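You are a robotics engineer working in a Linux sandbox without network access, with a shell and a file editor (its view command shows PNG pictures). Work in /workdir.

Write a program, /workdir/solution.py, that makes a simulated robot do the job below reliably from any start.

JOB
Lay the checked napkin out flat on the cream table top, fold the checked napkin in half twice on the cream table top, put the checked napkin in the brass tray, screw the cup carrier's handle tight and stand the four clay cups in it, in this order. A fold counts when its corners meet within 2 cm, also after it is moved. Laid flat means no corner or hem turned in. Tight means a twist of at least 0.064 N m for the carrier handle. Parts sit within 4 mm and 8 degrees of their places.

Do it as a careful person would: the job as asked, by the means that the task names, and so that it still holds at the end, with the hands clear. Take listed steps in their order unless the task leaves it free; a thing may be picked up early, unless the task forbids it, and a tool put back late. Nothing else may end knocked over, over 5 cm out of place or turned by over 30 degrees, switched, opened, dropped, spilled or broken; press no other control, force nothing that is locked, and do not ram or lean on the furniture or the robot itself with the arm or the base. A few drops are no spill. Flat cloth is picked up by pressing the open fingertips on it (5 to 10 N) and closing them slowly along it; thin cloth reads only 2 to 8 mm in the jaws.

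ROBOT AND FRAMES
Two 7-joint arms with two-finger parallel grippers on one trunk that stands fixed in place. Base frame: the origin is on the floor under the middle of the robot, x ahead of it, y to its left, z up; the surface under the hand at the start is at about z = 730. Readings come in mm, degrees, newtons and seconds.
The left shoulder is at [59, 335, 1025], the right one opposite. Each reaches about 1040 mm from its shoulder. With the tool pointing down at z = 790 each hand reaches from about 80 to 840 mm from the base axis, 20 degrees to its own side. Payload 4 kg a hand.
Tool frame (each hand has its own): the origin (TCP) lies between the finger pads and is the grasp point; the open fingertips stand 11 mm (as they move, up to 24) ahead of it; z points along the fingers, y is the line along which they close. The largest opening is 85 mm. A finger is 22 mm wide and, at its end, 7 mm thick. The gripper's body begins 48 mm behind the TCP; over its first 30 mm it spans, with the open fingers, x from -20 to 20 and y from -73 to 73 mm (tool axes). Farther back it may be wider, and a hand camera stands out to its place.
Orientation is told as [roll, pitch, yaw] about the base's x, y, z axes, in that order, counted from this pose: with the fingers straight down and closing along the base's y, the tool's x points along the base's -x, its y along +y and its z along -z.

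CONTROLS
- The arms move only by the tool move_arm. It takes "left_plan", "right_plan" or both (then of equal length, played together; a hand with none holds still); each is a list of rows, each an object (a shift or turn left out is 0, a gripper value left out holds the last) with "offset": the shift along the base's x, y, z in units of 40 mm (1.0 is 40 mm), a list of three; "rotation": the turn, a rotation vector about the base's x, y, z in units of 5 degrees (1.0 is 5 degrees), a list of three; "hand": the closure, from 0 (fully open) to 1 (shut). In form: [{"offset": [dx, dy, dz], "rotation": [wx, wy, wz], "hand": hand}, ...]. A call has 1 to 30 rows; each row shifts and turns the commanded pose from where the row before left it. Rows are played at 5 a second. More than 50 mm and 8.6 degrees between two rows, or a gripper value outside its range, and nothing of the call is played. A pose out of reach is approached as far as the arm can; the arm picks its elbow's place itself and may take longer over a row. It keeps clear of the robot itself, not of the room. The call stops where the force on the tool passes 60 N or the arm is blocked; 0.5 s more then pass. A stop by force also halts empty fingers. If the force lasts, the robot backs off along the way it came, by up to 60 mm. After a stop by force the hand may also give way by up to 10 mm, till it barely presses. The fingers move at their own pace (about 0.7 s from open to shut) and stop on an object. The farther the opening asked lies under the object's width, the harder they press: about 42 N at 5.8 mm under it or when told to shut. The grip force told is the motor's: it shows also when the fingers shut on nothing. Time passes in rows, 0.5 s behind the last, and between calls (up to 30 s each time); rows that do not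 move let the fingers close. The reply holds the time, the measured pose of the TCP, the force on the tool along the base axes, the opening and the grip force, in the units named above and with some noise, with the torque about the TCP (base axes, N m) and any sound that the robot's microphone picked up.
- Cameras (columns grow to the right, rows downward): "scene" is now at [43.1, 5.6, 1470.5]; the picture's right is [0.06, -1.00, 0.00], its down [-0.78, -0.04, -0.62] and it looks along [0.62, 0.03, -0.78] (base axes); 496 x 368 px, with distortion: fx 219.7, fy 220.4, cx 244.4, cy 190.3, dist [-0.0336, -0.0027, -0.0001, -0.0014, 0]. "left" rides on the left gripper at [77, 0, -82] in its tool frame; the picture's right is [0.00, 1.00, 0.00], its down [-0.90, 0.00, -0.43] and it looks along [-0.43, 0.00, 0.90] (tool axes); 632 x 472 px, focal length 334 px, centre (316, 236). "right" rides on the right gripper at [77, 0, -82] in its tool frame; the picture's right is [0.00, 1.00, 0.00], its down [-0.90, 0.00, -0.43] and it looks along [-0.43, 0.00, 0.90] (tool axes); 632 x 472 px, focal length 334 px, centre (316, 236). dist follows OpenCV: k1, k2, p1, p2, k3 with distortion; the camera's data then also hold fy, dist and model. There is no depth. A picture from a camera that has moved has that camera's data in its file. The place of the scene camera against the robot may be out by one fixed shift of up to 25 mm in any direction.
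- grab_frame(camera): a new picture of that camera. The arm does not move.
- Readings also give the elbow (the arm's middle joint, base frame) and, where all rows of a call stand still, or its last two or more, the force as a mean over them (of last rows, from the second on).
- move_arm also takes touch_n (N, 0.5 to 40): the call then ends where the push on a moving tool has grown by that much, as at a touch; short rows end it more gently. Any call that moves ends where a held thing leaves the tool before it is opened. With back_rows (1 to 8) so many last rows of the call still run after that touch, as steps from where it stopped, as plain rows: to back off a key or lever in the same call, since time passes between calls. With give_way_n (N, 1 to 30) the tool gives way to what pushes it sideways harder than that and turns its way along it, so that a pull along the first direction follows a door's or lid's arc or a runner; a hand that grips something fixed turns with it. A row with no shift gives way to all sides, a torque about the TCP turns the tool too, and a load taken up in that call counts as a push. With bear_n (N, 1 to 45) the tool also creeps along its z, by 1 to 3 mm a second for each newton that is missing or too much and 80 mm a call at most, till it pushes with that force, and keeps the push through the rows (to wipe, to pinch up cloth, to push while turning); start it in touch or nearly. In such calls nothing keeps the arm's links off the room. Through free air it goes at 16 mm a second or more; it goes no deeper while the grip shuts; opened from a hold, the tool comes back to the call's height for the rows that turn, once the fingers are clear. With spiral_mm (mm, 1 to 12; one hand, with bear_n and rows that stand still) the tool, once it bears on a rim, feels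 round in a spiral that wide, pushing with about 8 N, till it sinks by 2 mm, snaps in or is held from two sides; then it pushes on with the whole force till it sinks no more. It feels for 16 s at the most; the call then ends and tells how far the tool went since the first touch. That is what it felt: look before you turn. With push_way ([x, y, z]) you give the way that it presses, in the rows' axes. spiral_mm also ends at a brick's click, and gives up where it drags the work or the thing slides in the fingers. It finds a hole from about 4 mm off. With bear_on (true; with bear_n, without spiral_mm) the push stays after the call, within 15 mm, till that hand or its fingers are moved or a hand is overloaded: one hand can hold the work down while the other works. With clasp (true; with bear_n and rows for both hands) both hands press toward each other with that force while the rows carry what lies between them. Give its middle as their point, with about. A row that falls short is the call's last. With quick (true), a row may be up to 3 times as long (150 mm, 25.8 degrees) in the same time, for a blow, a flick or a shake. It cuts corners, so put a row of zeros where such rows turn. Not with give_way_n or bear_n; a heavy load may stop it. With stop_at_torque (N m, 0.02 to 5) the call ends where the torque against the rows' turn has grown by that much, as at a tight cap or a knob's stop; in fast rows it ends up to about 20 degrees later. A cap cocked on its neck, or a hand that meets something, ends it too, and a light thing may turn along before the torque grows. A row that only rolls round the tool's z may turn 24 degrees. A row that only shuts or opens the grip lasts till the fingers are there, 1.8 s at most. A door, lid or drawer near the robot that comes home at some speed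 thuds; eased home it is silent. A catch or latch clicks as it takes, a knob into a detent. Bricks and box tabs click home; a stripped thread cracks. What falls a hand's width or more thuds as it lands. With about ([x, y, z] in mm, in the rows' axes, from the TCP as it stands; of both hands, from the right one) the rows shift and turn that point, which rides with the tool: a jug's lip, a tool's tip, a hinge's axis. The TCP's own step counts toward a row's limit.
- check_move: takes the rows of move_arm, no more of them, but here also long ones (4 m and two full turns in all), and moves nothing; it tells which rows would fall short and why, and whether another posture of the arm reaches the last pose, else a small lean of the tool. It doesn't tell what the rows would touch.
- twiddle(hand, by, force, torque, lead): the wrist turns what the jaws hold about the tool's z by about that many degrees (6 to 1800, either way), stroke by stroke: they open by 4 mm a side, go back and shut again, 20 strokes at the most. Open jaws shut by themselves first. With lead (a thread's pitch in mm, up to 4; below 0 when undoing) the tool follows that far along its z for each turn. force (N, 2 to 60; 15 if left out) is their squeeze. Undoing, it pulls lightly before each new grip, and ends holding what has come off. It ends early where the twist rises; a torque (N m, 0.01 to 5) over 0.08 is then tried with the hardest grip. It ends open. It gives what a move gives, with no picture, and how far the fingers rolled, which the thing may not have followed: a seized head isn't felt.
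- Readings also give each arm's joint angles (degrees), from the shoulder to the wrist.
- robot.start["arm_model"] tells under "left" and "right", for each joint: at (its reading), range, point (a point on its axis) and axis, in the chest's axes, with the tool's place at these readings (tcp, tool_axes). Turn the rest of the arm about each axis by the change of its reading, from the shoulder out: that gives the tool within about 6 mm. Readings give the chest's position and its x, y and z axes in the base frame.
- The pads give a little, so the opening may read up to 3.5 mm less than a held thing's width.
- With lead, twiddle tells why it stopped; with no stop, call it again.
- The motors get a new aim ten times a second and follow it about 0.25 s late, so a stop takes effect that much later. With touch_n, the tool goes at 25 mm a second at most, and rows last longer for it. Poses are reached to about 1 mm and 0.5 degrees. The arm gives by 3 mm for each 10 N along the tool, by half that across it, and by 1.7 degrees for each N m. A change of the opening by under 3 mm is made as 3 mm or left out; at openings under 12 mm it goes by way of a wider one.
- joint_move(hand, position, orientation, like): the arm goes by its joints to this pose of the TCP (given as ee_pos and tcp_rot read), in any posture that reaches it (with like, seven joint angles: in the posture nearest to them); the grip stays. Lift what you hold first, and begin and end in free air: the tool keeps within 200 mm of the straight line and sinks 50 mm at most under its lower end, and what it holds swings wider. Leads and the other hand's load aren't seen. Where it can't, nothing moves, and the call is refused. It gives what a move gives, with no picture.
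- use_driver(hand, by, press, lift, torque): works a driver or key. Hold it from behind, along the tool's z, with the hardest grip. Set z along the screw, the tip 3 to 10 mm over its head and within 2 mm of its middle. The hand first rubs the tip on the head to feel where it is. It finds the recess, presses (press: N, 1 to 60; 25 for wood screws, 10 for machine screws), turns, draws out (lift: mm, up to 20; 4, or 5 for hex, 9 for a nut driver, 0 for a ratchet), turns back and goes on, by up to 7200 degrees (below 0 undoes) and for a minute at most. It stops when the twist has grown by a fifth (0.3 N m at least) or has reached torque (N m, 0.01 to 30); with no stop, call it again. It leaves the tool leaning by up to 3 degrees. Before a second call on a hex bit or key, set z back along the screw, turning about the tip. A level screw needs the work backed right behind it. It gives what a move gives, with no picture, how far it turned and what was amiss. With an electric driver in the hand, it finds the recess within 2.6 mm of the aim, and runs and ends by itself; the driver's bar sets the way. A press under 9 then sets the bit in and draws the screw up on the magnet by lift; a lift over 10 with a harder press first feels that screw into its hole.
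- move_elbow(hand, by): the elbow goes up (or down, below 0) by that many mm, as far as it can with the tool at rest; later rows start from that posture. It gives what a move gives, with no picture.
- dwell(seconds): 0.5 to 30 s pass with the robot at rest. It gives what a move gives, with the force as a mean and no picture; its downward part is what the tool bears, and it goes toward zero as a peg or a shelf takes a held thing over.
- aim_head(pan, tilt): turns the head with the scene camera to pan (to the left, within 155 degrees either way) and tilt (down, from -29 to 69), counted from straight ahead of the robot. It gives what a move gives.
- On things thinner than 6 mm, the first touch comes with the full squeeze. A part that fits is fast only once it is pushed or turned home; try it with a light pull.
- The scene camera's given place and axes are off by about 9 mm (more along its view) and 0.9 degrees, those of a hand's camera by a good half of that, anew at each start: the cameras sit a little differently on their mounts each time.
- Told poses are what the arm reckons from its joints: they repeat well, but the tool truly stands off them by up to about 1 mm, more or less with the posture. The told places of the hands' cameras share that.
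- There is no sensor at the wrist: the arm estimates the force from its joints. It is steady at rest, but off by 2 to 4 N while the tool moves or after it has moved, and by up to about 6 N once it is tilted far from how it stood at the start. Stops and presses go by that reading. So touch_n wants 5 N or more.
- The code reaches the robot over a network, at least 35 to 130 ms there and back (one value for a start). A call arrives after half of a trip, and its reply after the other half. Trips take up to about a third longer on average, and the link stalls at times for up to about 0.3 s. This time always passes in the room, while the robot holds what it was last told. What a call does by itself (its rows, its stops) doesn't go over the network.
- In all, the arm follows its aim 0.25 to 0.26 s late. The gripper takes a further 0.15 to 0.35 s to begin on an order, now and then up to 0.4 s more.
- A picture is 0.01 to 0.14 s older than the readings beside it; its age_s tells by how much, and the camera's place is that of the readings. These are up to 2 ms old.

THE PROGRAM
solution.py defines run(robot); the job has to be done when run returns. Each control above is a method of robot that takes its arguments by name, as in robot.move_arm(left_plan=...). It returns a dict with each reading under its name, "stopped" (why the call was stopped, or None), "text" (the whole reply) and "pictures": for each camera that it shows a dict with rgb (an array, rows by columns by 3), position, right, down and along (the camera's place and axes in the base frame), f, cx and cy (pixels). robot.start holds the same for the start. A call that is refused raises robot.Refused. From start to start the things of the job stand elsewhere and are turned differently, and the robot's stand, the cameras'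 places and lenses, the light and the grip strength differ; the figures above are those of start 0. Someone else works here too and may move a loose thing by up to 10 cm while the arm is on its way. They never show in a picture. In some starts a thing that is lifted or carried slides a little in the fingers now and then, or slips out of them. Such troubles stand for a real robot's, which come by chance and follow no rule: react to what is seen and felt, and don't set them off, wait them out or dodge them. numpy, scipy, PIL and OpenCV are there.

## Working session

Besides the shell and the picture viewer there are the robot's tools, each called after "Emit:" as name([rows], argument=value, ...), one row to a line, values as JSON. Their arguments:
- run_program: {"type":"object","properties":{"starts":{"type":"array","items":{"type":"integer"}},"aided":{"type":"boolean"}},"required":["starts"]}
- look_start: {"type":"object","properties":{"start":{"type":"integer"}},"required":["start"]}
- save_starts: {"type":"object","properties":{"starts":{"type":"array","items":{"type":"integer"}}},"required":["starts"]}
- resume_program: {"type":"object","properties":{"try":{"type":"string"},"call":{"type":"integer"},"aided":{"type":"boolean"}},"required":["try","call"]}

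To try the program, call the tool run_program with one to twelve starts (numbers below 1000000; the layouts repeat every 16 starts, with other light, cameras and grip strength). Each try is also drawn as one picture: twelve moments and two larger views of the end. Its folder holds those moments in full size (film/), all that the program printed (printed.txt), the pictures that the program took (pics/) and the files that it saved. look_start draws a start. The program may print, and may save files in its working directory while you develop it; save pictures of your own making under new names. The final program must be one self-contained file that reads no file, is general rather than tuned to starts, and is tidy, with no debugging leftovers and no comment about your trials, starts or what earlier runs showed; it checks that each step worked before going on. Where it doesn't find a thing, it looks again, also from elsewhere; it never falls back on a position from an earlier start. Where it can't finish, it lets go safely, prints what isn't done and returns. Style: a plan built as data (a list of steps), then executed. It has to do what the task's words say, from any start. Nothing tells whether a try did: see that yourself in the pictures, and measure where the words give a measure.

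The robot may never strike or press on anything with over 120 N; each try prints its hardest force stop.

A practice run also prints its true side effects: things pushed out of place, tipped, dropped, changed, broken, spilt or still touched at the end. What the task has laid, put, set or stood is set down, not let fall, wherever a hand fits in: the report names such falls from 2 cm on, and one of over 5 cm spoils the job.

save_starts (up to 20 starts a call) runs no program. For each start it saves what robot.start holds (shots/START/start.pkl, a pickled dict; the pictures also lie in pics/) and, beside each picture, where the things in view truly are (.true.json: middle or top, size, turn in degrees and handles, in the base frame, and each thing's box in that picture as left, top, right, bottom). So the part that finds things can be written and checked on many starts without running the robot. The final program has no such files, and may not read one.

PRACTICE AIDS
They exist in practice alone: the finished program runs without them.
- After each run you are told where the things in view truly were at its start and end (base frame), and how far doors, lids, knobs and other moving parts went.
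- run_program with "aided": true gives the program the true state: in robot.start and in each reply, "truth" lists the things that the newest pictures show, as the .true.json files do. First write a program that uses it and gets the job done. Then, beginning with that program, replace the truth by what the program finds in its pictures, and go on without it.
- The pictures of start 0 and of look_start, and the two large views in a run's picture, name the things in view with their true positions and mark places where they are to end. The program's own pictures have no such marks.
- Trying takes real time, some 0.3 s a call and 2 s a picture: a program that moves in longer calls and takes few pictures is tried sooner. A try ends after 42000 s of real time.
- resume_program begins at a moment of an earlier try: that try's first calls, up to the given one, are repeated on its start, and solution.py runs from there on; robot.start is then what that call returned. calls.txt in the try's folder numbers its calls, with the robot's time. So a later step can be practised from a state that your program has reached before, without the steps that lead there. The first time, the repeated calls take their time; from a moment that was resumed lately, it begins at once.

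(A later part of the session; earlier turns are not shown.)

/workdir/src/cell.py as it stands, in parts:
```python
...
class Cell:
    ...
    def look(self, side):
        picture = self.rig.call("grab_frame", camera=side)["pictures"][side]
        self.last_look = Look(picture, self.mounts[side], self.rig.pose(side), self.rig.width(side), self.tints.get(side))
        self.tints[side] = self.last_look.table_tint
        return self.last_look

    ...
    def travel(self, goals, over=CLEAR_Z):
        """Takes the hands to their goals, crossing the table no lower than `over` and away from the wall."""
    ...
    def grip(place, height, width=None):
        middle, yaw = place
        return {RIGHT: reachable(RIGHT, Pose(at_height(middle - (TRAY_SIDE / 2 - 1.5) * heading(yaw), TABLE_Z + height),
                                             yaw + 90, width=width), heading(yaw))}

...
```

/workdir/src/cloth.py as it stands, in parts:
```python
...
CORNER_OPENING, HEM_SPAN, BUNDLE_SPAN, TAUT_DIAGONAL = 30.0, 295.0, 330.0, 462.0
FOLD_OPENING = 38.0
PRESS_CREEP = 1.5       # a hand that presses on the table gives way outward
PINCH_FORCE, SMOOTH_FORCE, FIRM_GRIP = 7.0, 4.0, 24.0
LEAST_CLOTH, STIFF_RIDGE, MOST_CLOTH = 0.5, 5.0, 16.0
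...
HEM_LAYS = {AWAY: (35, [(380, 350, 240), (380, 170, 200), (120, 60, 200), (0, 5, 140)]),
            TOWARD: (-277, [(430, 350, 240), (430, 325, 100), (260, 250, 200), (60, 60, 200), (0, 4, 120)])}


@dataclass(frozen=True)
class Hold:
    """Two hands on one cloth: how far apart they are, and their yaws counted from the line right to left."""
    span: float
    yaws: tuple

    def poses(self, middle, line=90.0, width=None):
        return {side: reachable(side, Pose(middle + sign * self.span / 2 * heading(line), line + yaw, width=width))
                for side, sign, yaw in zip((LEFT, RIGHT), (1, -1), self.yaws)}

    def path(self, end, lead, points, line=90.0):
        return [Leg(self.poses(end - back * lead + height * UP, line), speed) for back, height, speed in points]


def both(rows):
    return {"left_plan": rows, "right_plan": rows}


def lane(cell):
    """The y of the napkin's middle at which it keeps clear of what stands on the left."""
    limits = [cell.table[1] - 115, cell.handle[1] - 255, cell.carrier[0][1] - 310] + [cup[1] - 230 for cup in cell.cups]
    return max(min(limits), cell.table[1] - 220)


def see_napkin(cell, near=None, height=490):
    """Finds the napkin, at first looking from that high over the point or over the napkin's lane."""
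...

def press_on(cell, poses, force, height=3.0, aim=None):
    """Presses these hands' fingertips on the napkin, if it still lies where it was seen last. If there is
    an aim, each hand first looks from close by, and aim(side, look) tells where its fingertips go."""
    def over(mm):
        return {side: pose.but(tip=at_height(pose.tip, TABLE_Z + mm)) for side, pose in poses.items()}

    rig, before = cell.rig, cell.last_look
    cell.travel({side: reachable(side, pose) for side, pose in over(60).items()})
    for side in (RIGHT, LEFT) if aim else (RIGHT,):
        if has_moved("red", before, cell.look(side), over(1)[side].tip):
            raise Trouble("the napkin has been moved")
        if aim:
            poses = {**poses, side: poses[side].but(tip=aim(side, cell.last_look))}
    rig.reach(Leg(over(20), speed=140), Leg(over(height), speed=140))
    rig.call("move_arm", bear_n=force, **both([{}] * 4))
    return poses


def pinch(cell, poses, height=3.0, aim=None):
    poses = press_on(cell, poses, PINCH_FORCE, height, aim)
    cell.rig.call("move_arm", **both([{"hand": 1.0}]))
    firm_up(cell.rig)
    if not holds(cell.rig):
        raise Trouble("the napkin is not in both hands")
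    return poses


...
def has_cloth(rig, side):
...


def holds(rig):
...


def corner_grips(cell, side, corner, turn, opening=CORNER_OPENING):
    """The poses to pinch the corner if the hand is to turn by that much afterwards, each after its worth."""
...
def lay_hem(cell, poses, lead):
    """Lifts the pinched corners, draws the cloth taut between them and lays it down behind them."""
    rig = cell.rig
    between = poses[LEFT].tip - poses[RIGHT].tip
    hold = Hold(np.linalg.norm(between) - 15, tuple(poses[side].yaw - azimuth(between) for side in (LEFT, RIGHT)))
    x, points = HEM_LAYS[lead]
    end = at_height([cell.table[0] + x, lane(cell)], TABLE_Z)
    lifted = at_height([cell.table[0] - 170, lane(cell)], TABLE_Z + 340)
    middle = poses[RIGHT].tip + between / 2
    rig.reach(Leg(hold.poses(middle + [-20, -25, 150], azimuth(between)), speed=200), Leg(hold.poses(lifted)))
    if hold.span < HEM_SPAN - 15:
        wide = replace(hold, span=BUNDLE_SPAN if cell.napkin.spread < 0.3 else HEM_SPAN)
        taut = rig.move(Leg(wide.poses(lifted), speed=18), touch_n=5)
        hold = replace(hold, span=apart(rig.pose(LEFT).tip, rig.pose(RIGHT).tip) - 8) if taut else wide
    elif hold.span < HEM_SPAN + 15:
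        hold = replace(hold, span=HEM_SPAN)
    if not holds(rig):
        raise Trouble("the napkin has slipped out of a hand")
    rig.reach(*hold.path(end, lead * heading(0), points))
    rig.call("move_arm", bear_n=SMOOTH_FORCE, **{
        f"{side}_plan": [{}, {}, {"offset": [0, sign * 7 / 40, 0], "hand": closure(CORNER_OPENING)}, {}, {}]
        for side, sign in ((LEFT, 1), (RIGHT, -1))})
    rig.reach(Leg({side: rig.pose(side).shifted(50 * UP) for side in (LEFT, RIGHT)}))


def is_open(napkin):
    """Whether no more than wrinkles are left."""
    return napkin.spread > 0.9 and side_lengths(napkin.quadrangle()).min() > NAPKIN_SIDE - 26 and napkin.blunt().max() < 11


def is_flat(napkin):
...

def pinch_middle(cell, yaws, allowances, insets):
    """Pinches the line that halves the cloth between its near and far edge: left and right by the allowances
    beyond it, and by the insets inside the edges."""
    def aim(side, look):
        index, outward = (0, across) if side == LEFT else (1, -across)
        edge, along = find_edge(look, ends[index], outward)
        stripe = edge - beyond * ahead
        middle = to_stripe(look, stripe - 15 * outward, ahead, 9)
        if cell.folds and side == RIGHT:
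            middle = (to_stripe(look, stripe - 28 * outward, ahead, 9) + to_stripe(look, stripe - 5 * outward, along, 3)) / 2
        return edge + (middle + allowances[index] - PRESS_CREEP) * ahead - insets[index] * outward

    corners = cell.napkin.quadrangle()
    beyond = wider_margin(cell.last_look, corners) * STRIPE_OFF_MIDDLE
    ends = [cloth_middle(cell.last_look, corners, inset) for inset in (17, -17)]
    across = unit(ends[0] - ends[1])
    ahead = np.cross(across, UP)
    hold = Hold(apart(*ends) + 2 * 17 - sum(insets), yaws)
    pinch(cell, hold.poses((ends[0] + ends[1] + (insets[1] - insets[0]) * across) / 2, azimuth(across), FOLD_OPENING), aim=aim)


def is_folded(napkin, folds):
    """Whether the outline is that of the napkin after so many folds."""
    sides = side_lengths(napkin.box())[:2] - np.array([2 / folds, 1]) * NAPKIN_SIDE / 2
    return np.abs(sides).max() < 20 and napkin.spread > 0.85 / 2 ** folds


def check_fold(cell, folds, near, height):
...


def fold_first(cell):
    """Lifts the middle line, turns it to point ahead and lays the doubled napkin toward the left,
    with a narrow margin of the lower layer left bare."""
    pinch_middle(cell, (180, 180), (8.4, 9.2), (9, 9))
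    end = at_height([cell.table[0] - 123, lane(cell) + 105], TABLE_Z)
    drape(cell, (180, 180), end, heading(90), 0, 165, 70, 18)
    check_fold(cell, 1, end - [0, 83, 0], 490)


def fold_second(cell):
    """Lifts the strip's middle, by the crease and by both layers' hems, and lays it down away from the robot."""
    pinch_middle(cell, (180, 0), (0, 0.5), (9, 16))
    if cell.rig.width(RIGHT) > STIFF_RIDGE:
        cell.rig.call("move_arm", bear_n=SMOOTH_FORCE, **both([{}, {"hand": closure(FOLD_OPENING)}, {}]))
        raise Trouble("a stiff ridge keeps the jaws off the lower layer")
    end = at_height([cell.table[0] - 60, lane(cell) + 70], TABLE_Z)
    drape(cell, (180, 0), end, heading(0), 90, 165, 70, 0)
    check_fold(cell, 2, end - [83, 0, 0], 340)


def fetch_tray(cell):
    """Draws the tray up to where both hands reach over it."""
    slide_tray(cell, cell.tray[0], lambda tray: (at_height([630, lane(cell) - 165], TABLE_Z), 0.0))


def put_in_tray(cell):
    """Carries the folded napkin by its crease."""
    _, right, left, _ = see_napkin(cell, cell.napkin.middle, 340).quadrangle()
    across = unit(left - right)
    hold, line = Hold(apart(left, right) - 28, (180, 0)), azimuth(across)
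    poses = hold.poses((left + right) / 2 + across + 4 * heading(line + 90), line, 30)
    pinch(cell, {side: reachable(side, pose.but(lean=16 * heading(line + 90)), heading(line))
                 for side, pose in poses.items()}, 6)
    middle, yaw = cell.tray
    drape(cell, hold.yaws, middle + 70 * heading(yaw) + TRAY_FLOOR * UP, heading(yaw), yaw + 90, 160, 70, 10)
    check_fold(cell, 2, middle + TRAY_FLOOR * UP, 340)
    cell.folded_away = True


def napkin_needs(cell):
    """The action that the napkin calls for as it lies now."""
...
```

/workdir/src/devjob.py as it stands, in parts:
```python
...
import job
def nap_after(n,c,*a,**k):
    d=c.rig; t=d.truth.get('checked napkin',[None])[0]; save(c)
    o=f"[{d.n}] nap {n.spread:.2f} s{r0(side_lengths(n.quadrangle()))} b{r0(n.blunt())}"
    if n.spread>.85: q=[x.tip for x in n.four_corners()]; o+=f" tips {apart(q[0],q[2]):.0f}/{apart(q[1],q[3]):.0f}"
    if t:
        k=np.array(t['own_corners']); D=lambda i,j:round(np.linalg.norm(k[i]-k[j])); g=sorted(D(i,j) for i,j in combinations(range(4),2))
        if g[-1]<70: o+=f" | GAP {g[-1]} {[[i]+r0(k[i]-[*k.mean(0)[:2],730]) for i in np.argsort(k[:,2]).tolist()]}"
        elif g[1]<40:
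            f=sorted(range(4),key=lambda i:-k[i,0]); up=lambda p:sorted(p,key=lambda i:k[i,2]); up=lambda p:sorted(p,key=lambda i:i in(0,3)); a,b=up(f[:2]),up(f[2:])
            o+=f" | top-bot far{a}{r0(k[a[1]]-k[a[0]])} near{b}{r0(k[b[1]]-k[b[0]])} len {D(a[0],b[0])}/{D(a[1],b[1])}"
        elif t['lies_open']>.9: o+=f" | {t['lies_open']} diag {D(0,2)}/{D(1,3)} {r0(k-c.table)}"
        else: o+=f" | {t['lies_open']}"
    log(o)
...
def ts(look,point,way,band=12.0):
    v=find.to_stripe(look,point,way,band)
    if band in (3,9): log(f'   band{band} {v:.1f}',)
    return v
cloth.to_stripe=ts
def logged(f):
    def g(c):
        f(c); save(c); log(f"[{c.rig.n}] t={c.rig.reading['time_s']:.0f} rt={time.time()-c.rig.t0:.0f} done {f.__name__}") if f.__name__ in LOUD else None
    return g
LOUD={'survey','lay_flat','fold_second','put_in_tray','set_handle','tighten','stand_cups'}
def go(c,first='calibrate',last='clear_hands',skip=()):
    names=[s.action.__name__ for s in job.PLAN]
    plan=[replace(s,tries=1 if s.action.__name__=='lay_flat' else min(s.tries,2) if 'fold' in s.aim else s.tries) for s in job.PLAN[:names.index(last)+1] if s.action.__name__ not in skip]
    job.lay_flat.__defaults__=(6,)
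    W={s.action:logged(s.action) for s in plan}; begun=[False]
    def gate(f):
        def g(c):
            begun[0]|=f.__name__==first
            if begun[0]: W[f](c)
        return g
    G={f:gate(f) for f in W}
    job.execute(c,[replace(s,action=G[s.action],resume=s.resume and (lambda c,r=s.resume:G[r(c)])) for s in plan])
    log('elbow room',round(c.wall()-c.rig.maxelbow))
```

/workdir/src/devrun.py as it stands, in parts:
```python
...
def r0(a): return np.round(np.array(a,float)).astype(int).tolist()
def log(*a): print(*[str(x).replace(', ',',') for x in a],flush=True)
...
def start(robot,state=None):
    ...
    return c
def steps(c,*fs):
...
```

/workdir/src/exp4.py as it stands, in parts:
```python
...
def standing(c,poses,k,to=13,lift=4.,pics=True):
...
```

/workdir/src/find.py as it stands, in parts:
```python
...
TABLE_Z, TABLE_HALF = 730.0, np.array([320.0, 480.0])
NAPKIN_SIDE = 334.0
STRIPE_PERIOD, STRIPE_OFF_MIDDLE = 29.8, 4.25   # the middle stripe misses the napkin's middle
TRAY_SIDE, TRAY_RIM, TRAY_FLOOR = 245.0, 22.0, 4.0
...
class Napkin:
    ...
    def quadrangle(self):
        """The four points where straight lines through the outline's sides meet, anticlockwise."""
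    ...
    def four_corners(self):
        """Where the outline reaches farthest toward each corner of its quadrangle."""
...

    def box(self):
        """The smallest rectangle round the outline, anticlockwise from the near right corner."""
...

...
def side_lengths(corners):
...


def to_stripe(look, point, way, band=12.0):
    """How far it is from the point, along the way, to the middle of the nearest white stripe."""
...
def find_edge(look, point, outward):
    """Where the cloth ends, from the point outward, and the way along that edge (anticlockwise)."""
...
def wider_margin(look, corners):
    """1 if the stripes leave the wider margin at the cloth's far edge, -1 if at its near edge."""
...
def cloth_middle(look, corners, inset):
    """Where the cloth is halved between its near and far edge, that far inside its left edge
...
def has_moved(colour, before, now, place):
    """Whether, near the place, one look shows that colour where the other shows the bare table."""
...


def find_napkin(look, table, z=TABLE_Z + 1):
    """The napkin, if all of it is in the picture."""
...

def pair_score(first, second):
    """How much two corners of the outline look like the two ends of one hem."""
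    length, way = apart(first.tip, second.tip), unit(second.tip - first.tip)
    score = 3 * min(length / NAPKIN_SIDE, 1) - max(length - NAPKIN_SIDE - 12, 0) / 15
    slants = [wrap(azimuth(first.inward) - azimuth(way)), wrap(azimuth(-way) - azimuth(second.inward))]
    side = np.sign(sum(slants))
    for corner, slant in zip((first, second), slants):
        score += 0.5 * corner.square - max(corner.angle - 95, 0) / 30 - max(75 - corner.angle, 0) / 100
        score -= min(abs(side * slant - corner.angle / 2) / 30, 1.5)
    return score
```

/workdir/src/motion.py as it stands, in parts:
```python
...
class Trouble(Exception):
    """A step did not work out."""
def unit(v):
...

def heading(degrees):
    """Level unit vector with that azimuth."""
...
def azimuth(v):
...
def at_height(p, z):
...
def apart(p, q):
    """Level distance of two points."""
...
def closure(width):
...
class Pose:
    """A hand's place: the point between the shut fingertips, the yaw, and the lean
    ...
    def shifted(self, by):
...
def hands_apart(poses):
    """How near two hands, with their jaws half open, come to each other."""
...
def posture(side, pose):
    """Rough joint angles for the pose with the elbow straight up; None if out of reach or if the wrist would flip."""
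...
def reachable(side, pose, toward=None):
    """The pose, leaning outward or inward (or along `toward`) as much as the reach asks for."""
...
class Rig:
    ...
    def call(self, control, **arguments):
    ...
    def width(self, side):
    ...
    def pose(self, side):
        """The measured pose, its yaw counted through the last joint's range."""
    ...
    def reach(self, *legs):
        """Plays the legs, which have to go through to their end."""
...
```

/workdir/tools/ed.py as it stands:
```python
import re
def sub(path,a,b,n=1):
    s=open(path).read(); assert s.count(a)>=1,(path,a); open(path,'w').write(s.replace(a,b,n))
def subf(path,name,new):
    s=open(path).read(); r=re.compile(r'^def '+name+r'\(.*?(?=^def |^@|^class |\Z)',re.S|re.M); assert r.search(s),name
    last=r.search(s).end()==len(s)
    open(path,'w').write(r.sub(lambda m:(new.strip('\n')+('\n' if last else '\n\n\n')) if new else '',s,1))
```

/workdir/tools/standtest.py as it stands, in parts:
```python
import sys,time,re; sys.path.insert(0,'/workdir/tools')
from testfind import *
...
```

View /workdir/viz/a.png

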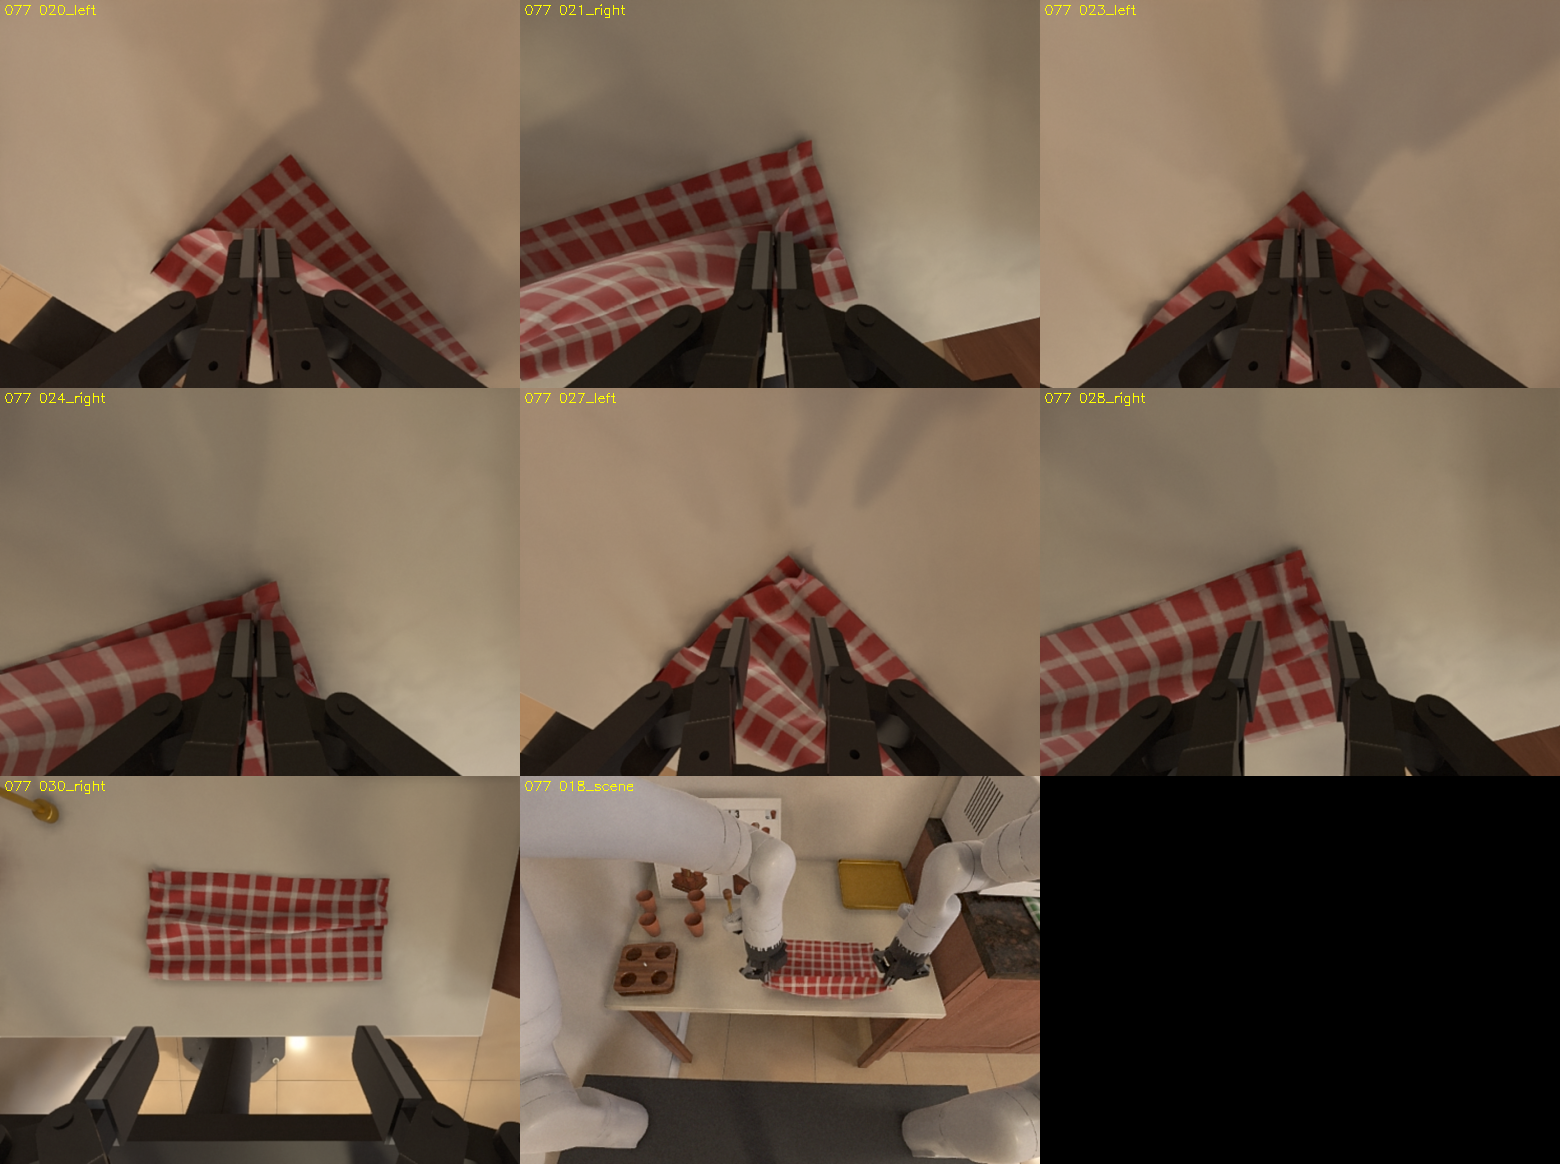

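```bash
cd /workdir; python3 tools/shots.py 1 1200 crop=150,90,500,270 077_start1:30; ls runs/077_start1/film | head -20; cat runs/077_start1/calls.txt | tail -20 | cut -c1-150
```

```text
00_98s.png
01_104s.png
02_104s.png
03_110s.png
04_116s.png
05_116s.png
06_124s.png
07_124s.png
08_129s.png
09_139s.png
10_139s.png
11_139s.png
51 113.9 s move_arm
52 114.0 s grab_frame
53 115.1 s move_arm
54 116.5 s move_arm
55 122.0 s move_arm
56 123.8 s move_arm
57 129.1 s move_arm
58 129.1 s grab_frame
59 131.3 s move_arm
60 131.3 s grab_frame
61 131.6 s grab_frame
62 133.1 s move_arm
63 133.1 s grab_frame
64 133.2 s grab_frame
65 134.8 s move_arm
66 135.7 s move_arm
67 135.8 s grab_frame
68 135.8 s grab_frame
69 138.6 s move_arm
70 138.6 s grab_frame
```

View /workdir/viz/a.png

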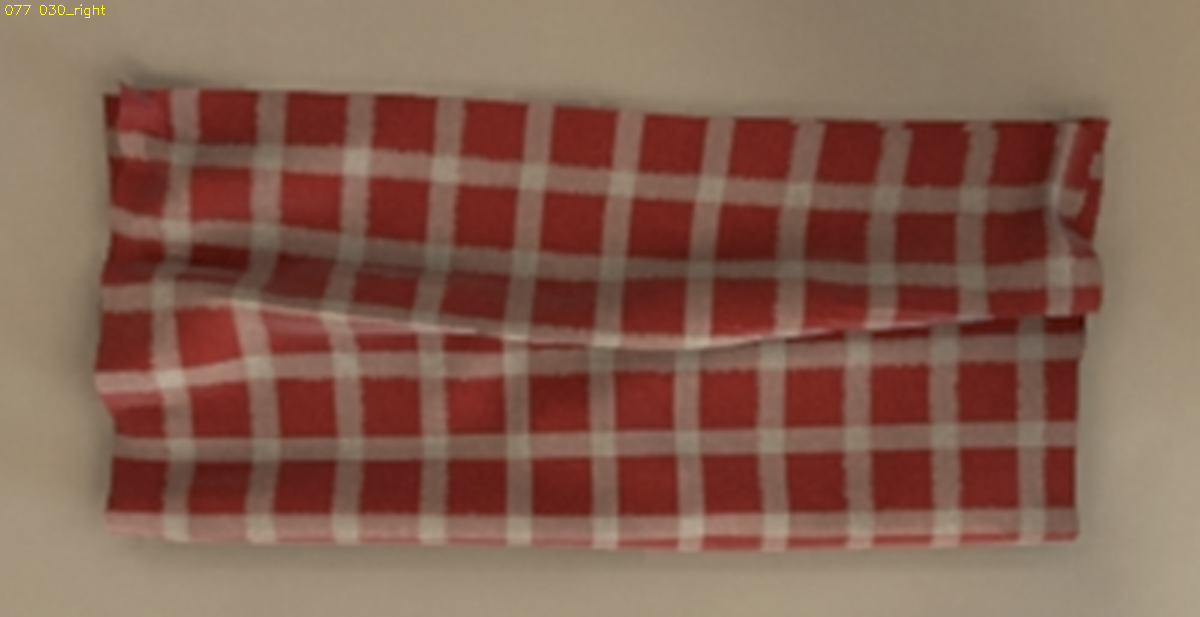

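```bash
cd /workdir; cp src/cloth.py src/cloth_old.txt
cat > /tmp/e.py <<'E'
import sys; sys.path.insert(0,'/workdir/tools')
from ed import *
P='/workdir/src/cloth.py'
sub(P,'''    """Two hands on one cloth: how far apart they are, and their yaws counted from the line right to left."""
    span: float
    yaws: tuple

    def poses(self, middle, line=90.0, width=None):
        return {side: reachable(side, Pose(middle + sign * self.span / 2 * heading(line), line + yaw, width=width))
                for side, sign, yaw in zip((LEFT, RIGHT), (1, -1), self.yaws)}
''','''    """Two hands on one cloth: how far apart they are, their yaws counted from the line right to left,
    and how far each leans away from the other."""
    span: float
    yaws: tuple
    leans: tuple = (0, 0)

    def poses(self, middle, line=90.0, width=None):
        return {side: reachable(side, Pose(middle + self.span / 2 * outward, line + yaw, -lean * outward, width))
                for side, outward, yaw, lean in zip((LEFT, RIGHT), (heading(line), -heading(line)), self.yaws, self.leans)}
''')
sub(P,'''    rig.reach(*hold.path(end, lead * heading(0), points))
    rig.call("move_arm", bear_n=SMOOTH_FORCE, **{
        f"{side}_plan": [{}, {}, {"offset": [0, sign * 7 / 40, 0], "hand": closure(CORNER_OPENING)}, {}, {}]
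        for side, sign in ((LEFT, 1), (RIGHT, -1))})
    rig.reach(Leg({side: rig.pose(side).shifted(50 * UP) for side in (LEFT, RIGHT)}))
''','''    rig.reach(*hold.path(end, lead * heading(0), points))
    spread_corners(rig)


def spread_corners(rig):
    """Opens the jaws while they press on the two corners, which flattens what they had gathered."""
    outward = unit(rig.pose(LEFT).tip - rig.pose(RIGHT).tip) * [1, 1, 0]
    rig.call("move_arm", bear_n=SMOOTH_FORCE, **{
        f"{side}_plan": [{}, {}, {"offset": (sign * 7 * outward / 40).tolist(), "hand": closure(CORNER_OPENING)}, {}, {}]
        for side, sign in ((LEFT, 1), (RIGHT, -1))})
    rig.reach(Leg({side: rig.pose(side).shifted(50 * UP) for side in (LEFT, RIGHT)}))
''')
subf(P,'drape','''
def drape(cell, hold, end, line):
    """Lifts the held line of the cloth till both sides hang, and stands it at the end with them trailing."""
    rig, lead = cell.rig, heading(line - 90)
    left, right = rig.pose(LEFT).tip, rig.pose(RIGHT).tip
    hold = replace(hold, span=apart(left, right) - 1)
    rig.reach(Leg(hold.poses(at_height((left + right) / 2, TABLE_Z + 190), azimuth(left - right)), speed=200))
    if not holds(rig):
        raise Trouble("the napkin has slipped out of a hand")
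    rig.reach(*hold.path(end, lead, DRAPE, line), Leg(hold.poses(end + 7 * UP, line, 24), rows=2),
              Leg(hold.poses(end + 7 * UP, line), rows=2), Leg(hold.poses(end + 55 * UP, line)))
''')
subf(P,'pinch_middle','''
def pinch_middle(cell, hold):
    """Pinches the line that halves the strip: with the left hand at its crease, with the right one at its hems."""
    def aim(side, look):
        end, outward = (ends[0], across) if side == LEFT else (ends[1], -across)
        edge, along = find_edge(look, end, outward)
        stripe = edge - beyond * ahead
        middle = to_stripe(look, stripe - 15 * outward, ahead, 9)
        if side == RIGHT:
            middle = (to_stripe(look, stripe - 28 * outward, ahead, 9) + to_stripe(look, stripe - 3 * outward, along, 2)) / 2
        return edge + middle * ahead - (STRIP_INSETS[side] + PRESS_CREEP * (side == RIGHT) - PRESS_CREEP * (side == LEFT)) * outward

    corners = np.roll(cell.napkin.quadrangle(), -1, axis=0)
    beyond = wider_margin(cell.last_look, corners) * STRIPE_OFF_MIDDLE
    ends = [cloth_middle(cell.last_look, corners, inset) for inset in (17, -17)]
    across = unit(ends[0] - ends[1])
    ahead = np.cross(across, UP)
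    pinch(cell, replace(hold, span=apart(*ends) + 16).poses((ends[0] + ends[1]) / 2, azimuth(across), FOLD_OPENING), 5, aim)
''')
subf(P,'is_folded','''
def is_folded(napkin, folds):
    """Whether the outline is that of the napkin after so many folds."""
    sides = side_lengths(napkin.box())[:2] - np.array([1, 2 / folds]) * NAPKIN_SIDE / 2
    return np.abs(sides).max() < 20 and napkin.spread > 0.85 / 2 ** folds
''')
subf(P,'fold_first','''
def fold_first(cell):
    """Lifts the far hem by its corners, lays the napkin's free half down behind it and brings the hem back
    onto the free one, of which a narrow margin stays bare."""
    rig, lead = cell.rig, heading(0)
    grips = {side: [grip for grip in corner_grips(cell, side, corner, 0) if heading(grip[1].yaw) @ corner.inward > 0]
             for side, corner in zip((RIGHT, LEFT), cell.napkin.four_corners()[1:3])}
    if not all(grips.values()):
        raise Trouble("its far corners cannot be taken")
    poses = pinch(cell, {side: max(grips[side], key=lambda grip: grip[0])[1] for side in grips})
    between = poses[LEFT].tip - poses[RIGHT].tip
    hold = Hold(HEM_SPAN, tuple(poses[side].yaw - azimuth(between) for side in (LEFT, RIGHT)))
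    hem = at_height([cell.table[0] - 60, lane(cell)], TABLE_Z)
    rig.reach(Leg(hold.poses(poses[RIGHT].tip + between / 2 + [-20, 0, 150], azimuth(between)), speed=200),
              *hold.path(hem, lead, THERE_AND_BACK))
    if not holds(rig):
        raise Trouble("the napkin has slipped out of a hand")
    left, right = (free_corner(cell.look(side), cell.table, way) for side, way in ((LEFT, heading(45)), (RIGHT, heading(-45))))
    line = azimuth(left - right)
    lead = heading(line - 90)
    rig.reach(*hold.path((left + right) / 2 - SHORT_OF_HEM * lead, lead, [(17, 35, 120), (0, 8, 80)], line))
    spread_corners(rig)
    check_fold(cell, 1, hem - [83, 0, 0], 400)
''')
subf(P,'fold_second','''
def fold_second(cell):
    """Lifts the strip's middle, turns it to lie across and lays it down away from the robot."""
    hold = Hold(0, (0, 0), (20, 0))
    pinch_middle(cell, hold)
    if cell.rig.width(RIGHT) > STIFF_RIDGE:
        cell.rig.call("move_arm", bear_n=SMOOTH_FORCE, **both([{}, {"hand": closure(FOLD_OPENING)}, {}]))
        raise Trouble("a stiff ridge keeps the jaws off the lower layer")
    end = at_height([cell.table[0] - 60, lane(cell) + 70], TABLE_Z)
    drape(cell, hold, end, 90)
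    check_fold(cell, 2, end - [83, 0, 0], 340)
''')
subf(P,'put_in_tray','''
def put_in_tray(cell):
    """Carries the folded napkin by the ridge that the second fold has left standing."""
    rig = cell.rig
    _, right, left, _ = see_napkin(cell, cell.napkin.middle, 340).quadrangle()
    hold, line = Hold(apart(left, right) - 18, (180, 0)), azimuth(left - right)
    poses = hold.poses((left + right) / 2 + RIDGE_INSET * heading(line + 90), line, 34)
    hover(cell, poses)
    rig.reach(Leg(over(poses, 25), speed=140), Leg(over(poses, 5.5), speed=80), Leg(over(poses, 5.5), rows=2))
    shut(rig)
    middle, yaw = cell.tray
    drape(cell, hold, middle + 75 * heading(yaw) + TRAY_FLOOR * UP, yaw + 90)
    check_fold(cell, 2, middle + TRAY_FLOOR * UP, 340)
    cell.folded_away = True
''')
subf(P,'press_on','''
def over(poses, height):
    return {side: pose.but(tip=at_height(pose.tip, TABLE_Z + height)) for side, pose in poses.items()}


def hover(cell, poses, aim=None):
    """Brings these hands over the napkin and checks that it still lies where it was seen last. If there is
    an aim, each hand looks from close by, and aim(side, look) tells where its fingertips are to go."""
    before = cell.last_look
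    cell.travel({side: reachable(side, pose) for side, pose in over(poses, 60).items()})
    for side in (RIGHT, LEFT) if aim else (RIGHT,):
        if has_moved("red", before, cell.look(side), over(poses, 1)[side].tip):
            raise Trouble("the napkin has been moved")
        if aim:
            poses = {**poses, side: poses[side].but(tip=aim(side, cell.last_look))}
    return poses


def press_on(cell, poses, force, height=3.0, aim=None):
    """Presses these hands' fingertips on the napkin."""
    poses = hover(cell, poses, aim)
    cell.rig.reach(Leg(over(poses, 20), speed=140), Leg(over(poses, height), speed=140))
    cell.rig.call("move_arm", bear_n=force, **both([{}] * 4))
    return poses
''')
subf(P,'pinch','''
def pinch(cell, poses, height=3.0, aim=None):
    poses = press_on(cell, poses, PINCH_FORCE, height, aim)
    shut(cell.rig)
    return poses
''')
subf(P,'firm_up','''
def shut(rig):
    """Shuts both hands on the cloth. Jaws that stopped before it gave way hold it weakly, so they ease off and shut again."""
    rig.call("move_arm", **both([{"hand": 1.0}]))
    for _ in range(2):
        weak = [side for side in (LEFT, RIGHT) if has_cloth(rig, side) and rig.reading[f"{side}_grasp_force"] < FIRM_GRIP]
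        if weak:
            rig.call("move_arm", **{f"{side}_plan": [{"hand": closure(rig.width(side) + 3.5)}, {"hand": 1.0}] for side in weak})
    if not holds(rig):
        raise Trouble("the napkin is not in both hands")
''')
sub(P,'''(60, 60, 200), (0, 4, 120)])}
''','''(60, 60, 200), (0, 4, 120)])}
THERE_AND_BACK = [(-75, 355, 240), (-75, 355, 100), (-75, 325, 100), (95, 250, 200), (265, 80, 200),
                  (215, 115, 160), (165, 138, 160), (110, 122, 160), (70, 78, 150)]
DRAPE = [(235, 195, 240), (235, 165, 100), (124, 119, 200), (45, 30, 200), (0, 7, 110)]
SHORT_OF_HEM, RIDGE_INSET = 24.0, 4.0
STRIP_INSETS = {LEFT: 12.0, RIGHT: 7.0}
''')
F='/workdir/src/find.py'
sub(F,'def pair_score(','''def free_corner(look, table, way):
    """Where the cloth reaches farthest along the way."""
    napkin = find_napkin(look, table, TABLE_Z + 1.5)
    if napkin is None:
        raise Trouble("its free corner is not in view")
    return napkin.outline[np.argmax(napkin.outline @ way)]


def pair_score(''')
D='/workdir/src/devjob.py'
sub(D,'''            f=sorted(range(4),key=lambda i:-k[i,0]); up=lambda p:sorted(p,key=lambda i:k[i,2]); up=lambda p:sorted(p,key=lambda i:i in(0,3)); a,b=up(f[:2]),up(f[2:])
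            o+=f" | top-bot far{a}{r0(k[a[1]]-k[a[0]])} near{b}''','''            f=sorted(range(4),key=lambda i:-k[i,1]); up=lambda p:sorted(p,key=lambda i:i in TOP); a,b=up(f[:2]),up(f[2:])
            o+=f" | top-bot left{a}{r0(k[a[1]]-k[a[0]])} right{b}''')
sub(D,'def nap_after','TOP=[0,3]\ndef nap_after')
sub(D,'''o+=f" | {t['lies_open']} diag {D(0,2)}/{D(1,3)} {r0(k-c.table)}"''','''o+=f" | {t['lies_open']} diag {D(0,2)}/{D(1,3)} {r0(k-c.table)}"; TOP[:]=np.argsort(k[:,0])[2:].tolist()''')
sub(D,"if band in (3,9)","if band in (2,3,9)")
sub(D,'def logged(f):','''def fc(look,table,way):
    p=find.free_corner(look,table,way); log('   free',r0(p-table),'true',r0(RIG[0].corners()-table) if way[1]<0 else ''); return p
cloth.free_corner=fc; RIG=[]
def logged(f):''')
sub(D,"    names=[s.action","    RIG[:]=[c.rig]\n    names=[s.action")
sub(D,"LOUD={'survey','lay_flat',","LOUD={'survey','lay_flat','fold_first',")
E
python3 /tmp/e.py
cat > solution.py <<'E'
import sys; sys.path.insert(0,'/workdir/src')
from devjob import *
def run(robot):
    c=start(robot,'047_start1/states/040.pkl'); RIG[:]=[c.rig]
    steps(c,lay_flat,fold_first,fold_second,fetch_tray,put_in_tray); log(c.rig.grips)
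E
cd src; python3 -c "
from devjob import *
h=Hold(148,(0,0),(20,0))
for line in (180,135,90):
    p=h.poses(np.array([520,-105,735.]),line,38); print(line,round(hands_apart(p)),[np.round(posture(s,p[s])).tolist() for s in p])
"
```

```text
180 29 [[58.0, 50.0, 0.0, 92.0, 0.0, 32.0, -58.0], [23.0, 54.0, 0.0, 76.0, 0.0, 50.0, -23.0]]
135 26 [[43.0, 45.0, 0.0, 105.0, 0.0, 12.0, 2.0], [19.0, 50.0, 0.0, 86.0, 0.0, 44.0, -64.0]]
90 29 [[29.0, 51.0, 0.0, 90.0, 0.0, 34.0, 61.0], [19.0, 45.0, 0.0, 98.0, 0.0, 36.0, -109.0]]
```

Emit:
resume_program(try="047_start1", call=40, aided=true)

```text
start 1: the program ran to its end; ended at 211 s after 52 calls; force stops 0; side effects: none; picture: runs/078_start1/film.png
truly, at the start (base frame, mm): checked napkin middle [676.0, -50.0, 746.0], its own corners [[720.0, 58.0, 738.0], [650.0, -24.0, 730.0], [648.0, -169.0, 757.0], [760.0, -65.0, 732.0]], 19% lying open; cream table top top [670.0, 10.0, 730.0], turned -90.0 degrees; tea tray top [555.0, -289.0, 734.0], turned -81.0 degrees; cup carrier middle [465.0, 384.0, 753.0], turned 96.0 degrees; clay tea cup middle [615.0, 265.0, 762.0], turned -154.0 degrees; clay tea cup middle [611.0, 405.0, 762.0], turned 141.0 degrees; clay tea cup middle [710.0, 442.0, 762.0], turned -91.0 degrees; clay tea cup middle [715.0, 275.0, 762.0], turned -89.0 degrees; carrier handle middle [674.0, 161.0, 793.0], turned -57.0 degrees; brass tray middle [555.0, -289.0, 741.0], turned -81.0 degrees
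truly, at the end (base frame, mm): checked napkin middle [615.0, -243.0, 744.0], its own corners [[552.0, -351.0, 735.0], [510.0, -206.0, 744.0], [510.0, -195.0, 747.0], [557.0, -351.0, 742.0]], 28% lying open; cream table top top [670.0, 10.0, 730.0], turned -90.0 degrees; tea tray top [629.0, -270.0, 734.0], turned -90.0 degrees; cup carrier middle [465.0, 384.0, 753.0], turned 96.0 degrees; clay tea cup middle [615.0, 265.0, 762.0], turned -154.0 degrees; clay tea cup middle [611.0, 405.0, 762.0], turned 141.0 degrees; clay tea cup middle [710.0, 442.0, 762.0], turned -91.0 degrees; clay tea cup middle [715.0, 275.0, 762.0], turned -89.0 degrees; carrier handle middle [674.0, 161.0, 793.0], turned -57.0 degrees; brass tray middle [629.0, -270.0, 741.0], turned -90.0 degrees; carrier leaflet middle [863.0, 215.0, 863.0], turned -88.0 degrees; microwave door middle [628.0, -704.0, 1051.0], turned to 0.0 degrees (shut 0.0, open 100.0)
truly, parts that move: microwave door turns from 0 (shut) to 100 (open) degrees: 0 at the start, 0 to 0 on the way, 0 at the end; microwave turntable turns from 0 (shut) to 90 (open) degrees: 0 at the start, 0 to 0 on the way, 0 at the end
[2] nap 0.94 s[324,328,322,320] b[0,6,2,1] tips 465/445 | 0.95 diag 473/455 [[33,60,6],[-298,41,2],[-292,-283,2],[33,-271,3]]
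[10] nap 0.97 s[329,331,326,326] b[1,4,1,0] tips 464/460 | 0.98 diag 473/469 [[34,59,4],[-300,46,3],[-290,-285,2],[41,-276,3]]
[10] t=110 rt=47 done lay_flat
   pinch r[26,-262] y162 l0  l[19,43] y227 l0  22.7:2.4,6,6/3.5,6,8 29.8:1.9,34,1/1.6,34,0
   free [-71,39,0] true 
   free [-77,-288,0] true [[-116,48,81],[-70,41,2],[-75,-291,4],[-119,-279,65]]
[25] nap 0.48 s[158,327,164,342] b[5,0,0,4] | top-bot left[1,0][-7,-2,7] right[2,3][-5,17,0] len 332/313
[25] t=145 rt=343 done fold_first
   band9 0.6
   band9 1.3
   band2 -2.5
   band9 -0.4
   pinch l[-226,-122] y180 l20  r[-84,-122] y180 l0  57.7:2.9,9,6/2.9,7,12 59.4:2.4,34,1/1.9,34,2
[36] nap 0.25 s[171,163,172,169] b[6,5,4,5] | GAP 27 [[0,11,-8,1],[1,-2,-2,1],[2,-13,4,5],[3,3,4,12]]
[36] t=173 rt=667 done fold_second
[42] t=187 rt=705 done fetch_tray
[44] nap 0.25 s[171,164,171,168] b[6,6,4,4] | GAP 27 [[0,11,-8,1],[1,-2,-2,1],[2,-13,4,5],[3,3,4,12]]
[52] nap 0.28 s[156,159,202,221] b[3,6,1,37] | top-bot left[2,1][0,-11,-3] right[0,3][5,0,7] len 162/152
TROUBLE in put_in_tray its edges do not meet
['99.1:1.9,34,2/1.6,34,-0']
```

```bash
cd /workdir; ls runs/078_start1/shots | tr '\n' ' '; python3 tools/shots.py 4 450 078_start1:19,20,25,27,28,36,44,46,52 2>&1 | tail -3
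```

```text
002_right.pkl 004_right.pkl 010_right.pkl 012_right.pkl 019_left.pkl 020_right.pkl 025_right.pkl 027_right.pkl 028_left.pkl 036_right.pkl 038_right.pkl 040_right.pkl 044_right.pkl 046_right.pkl 052_right.pkl 
```

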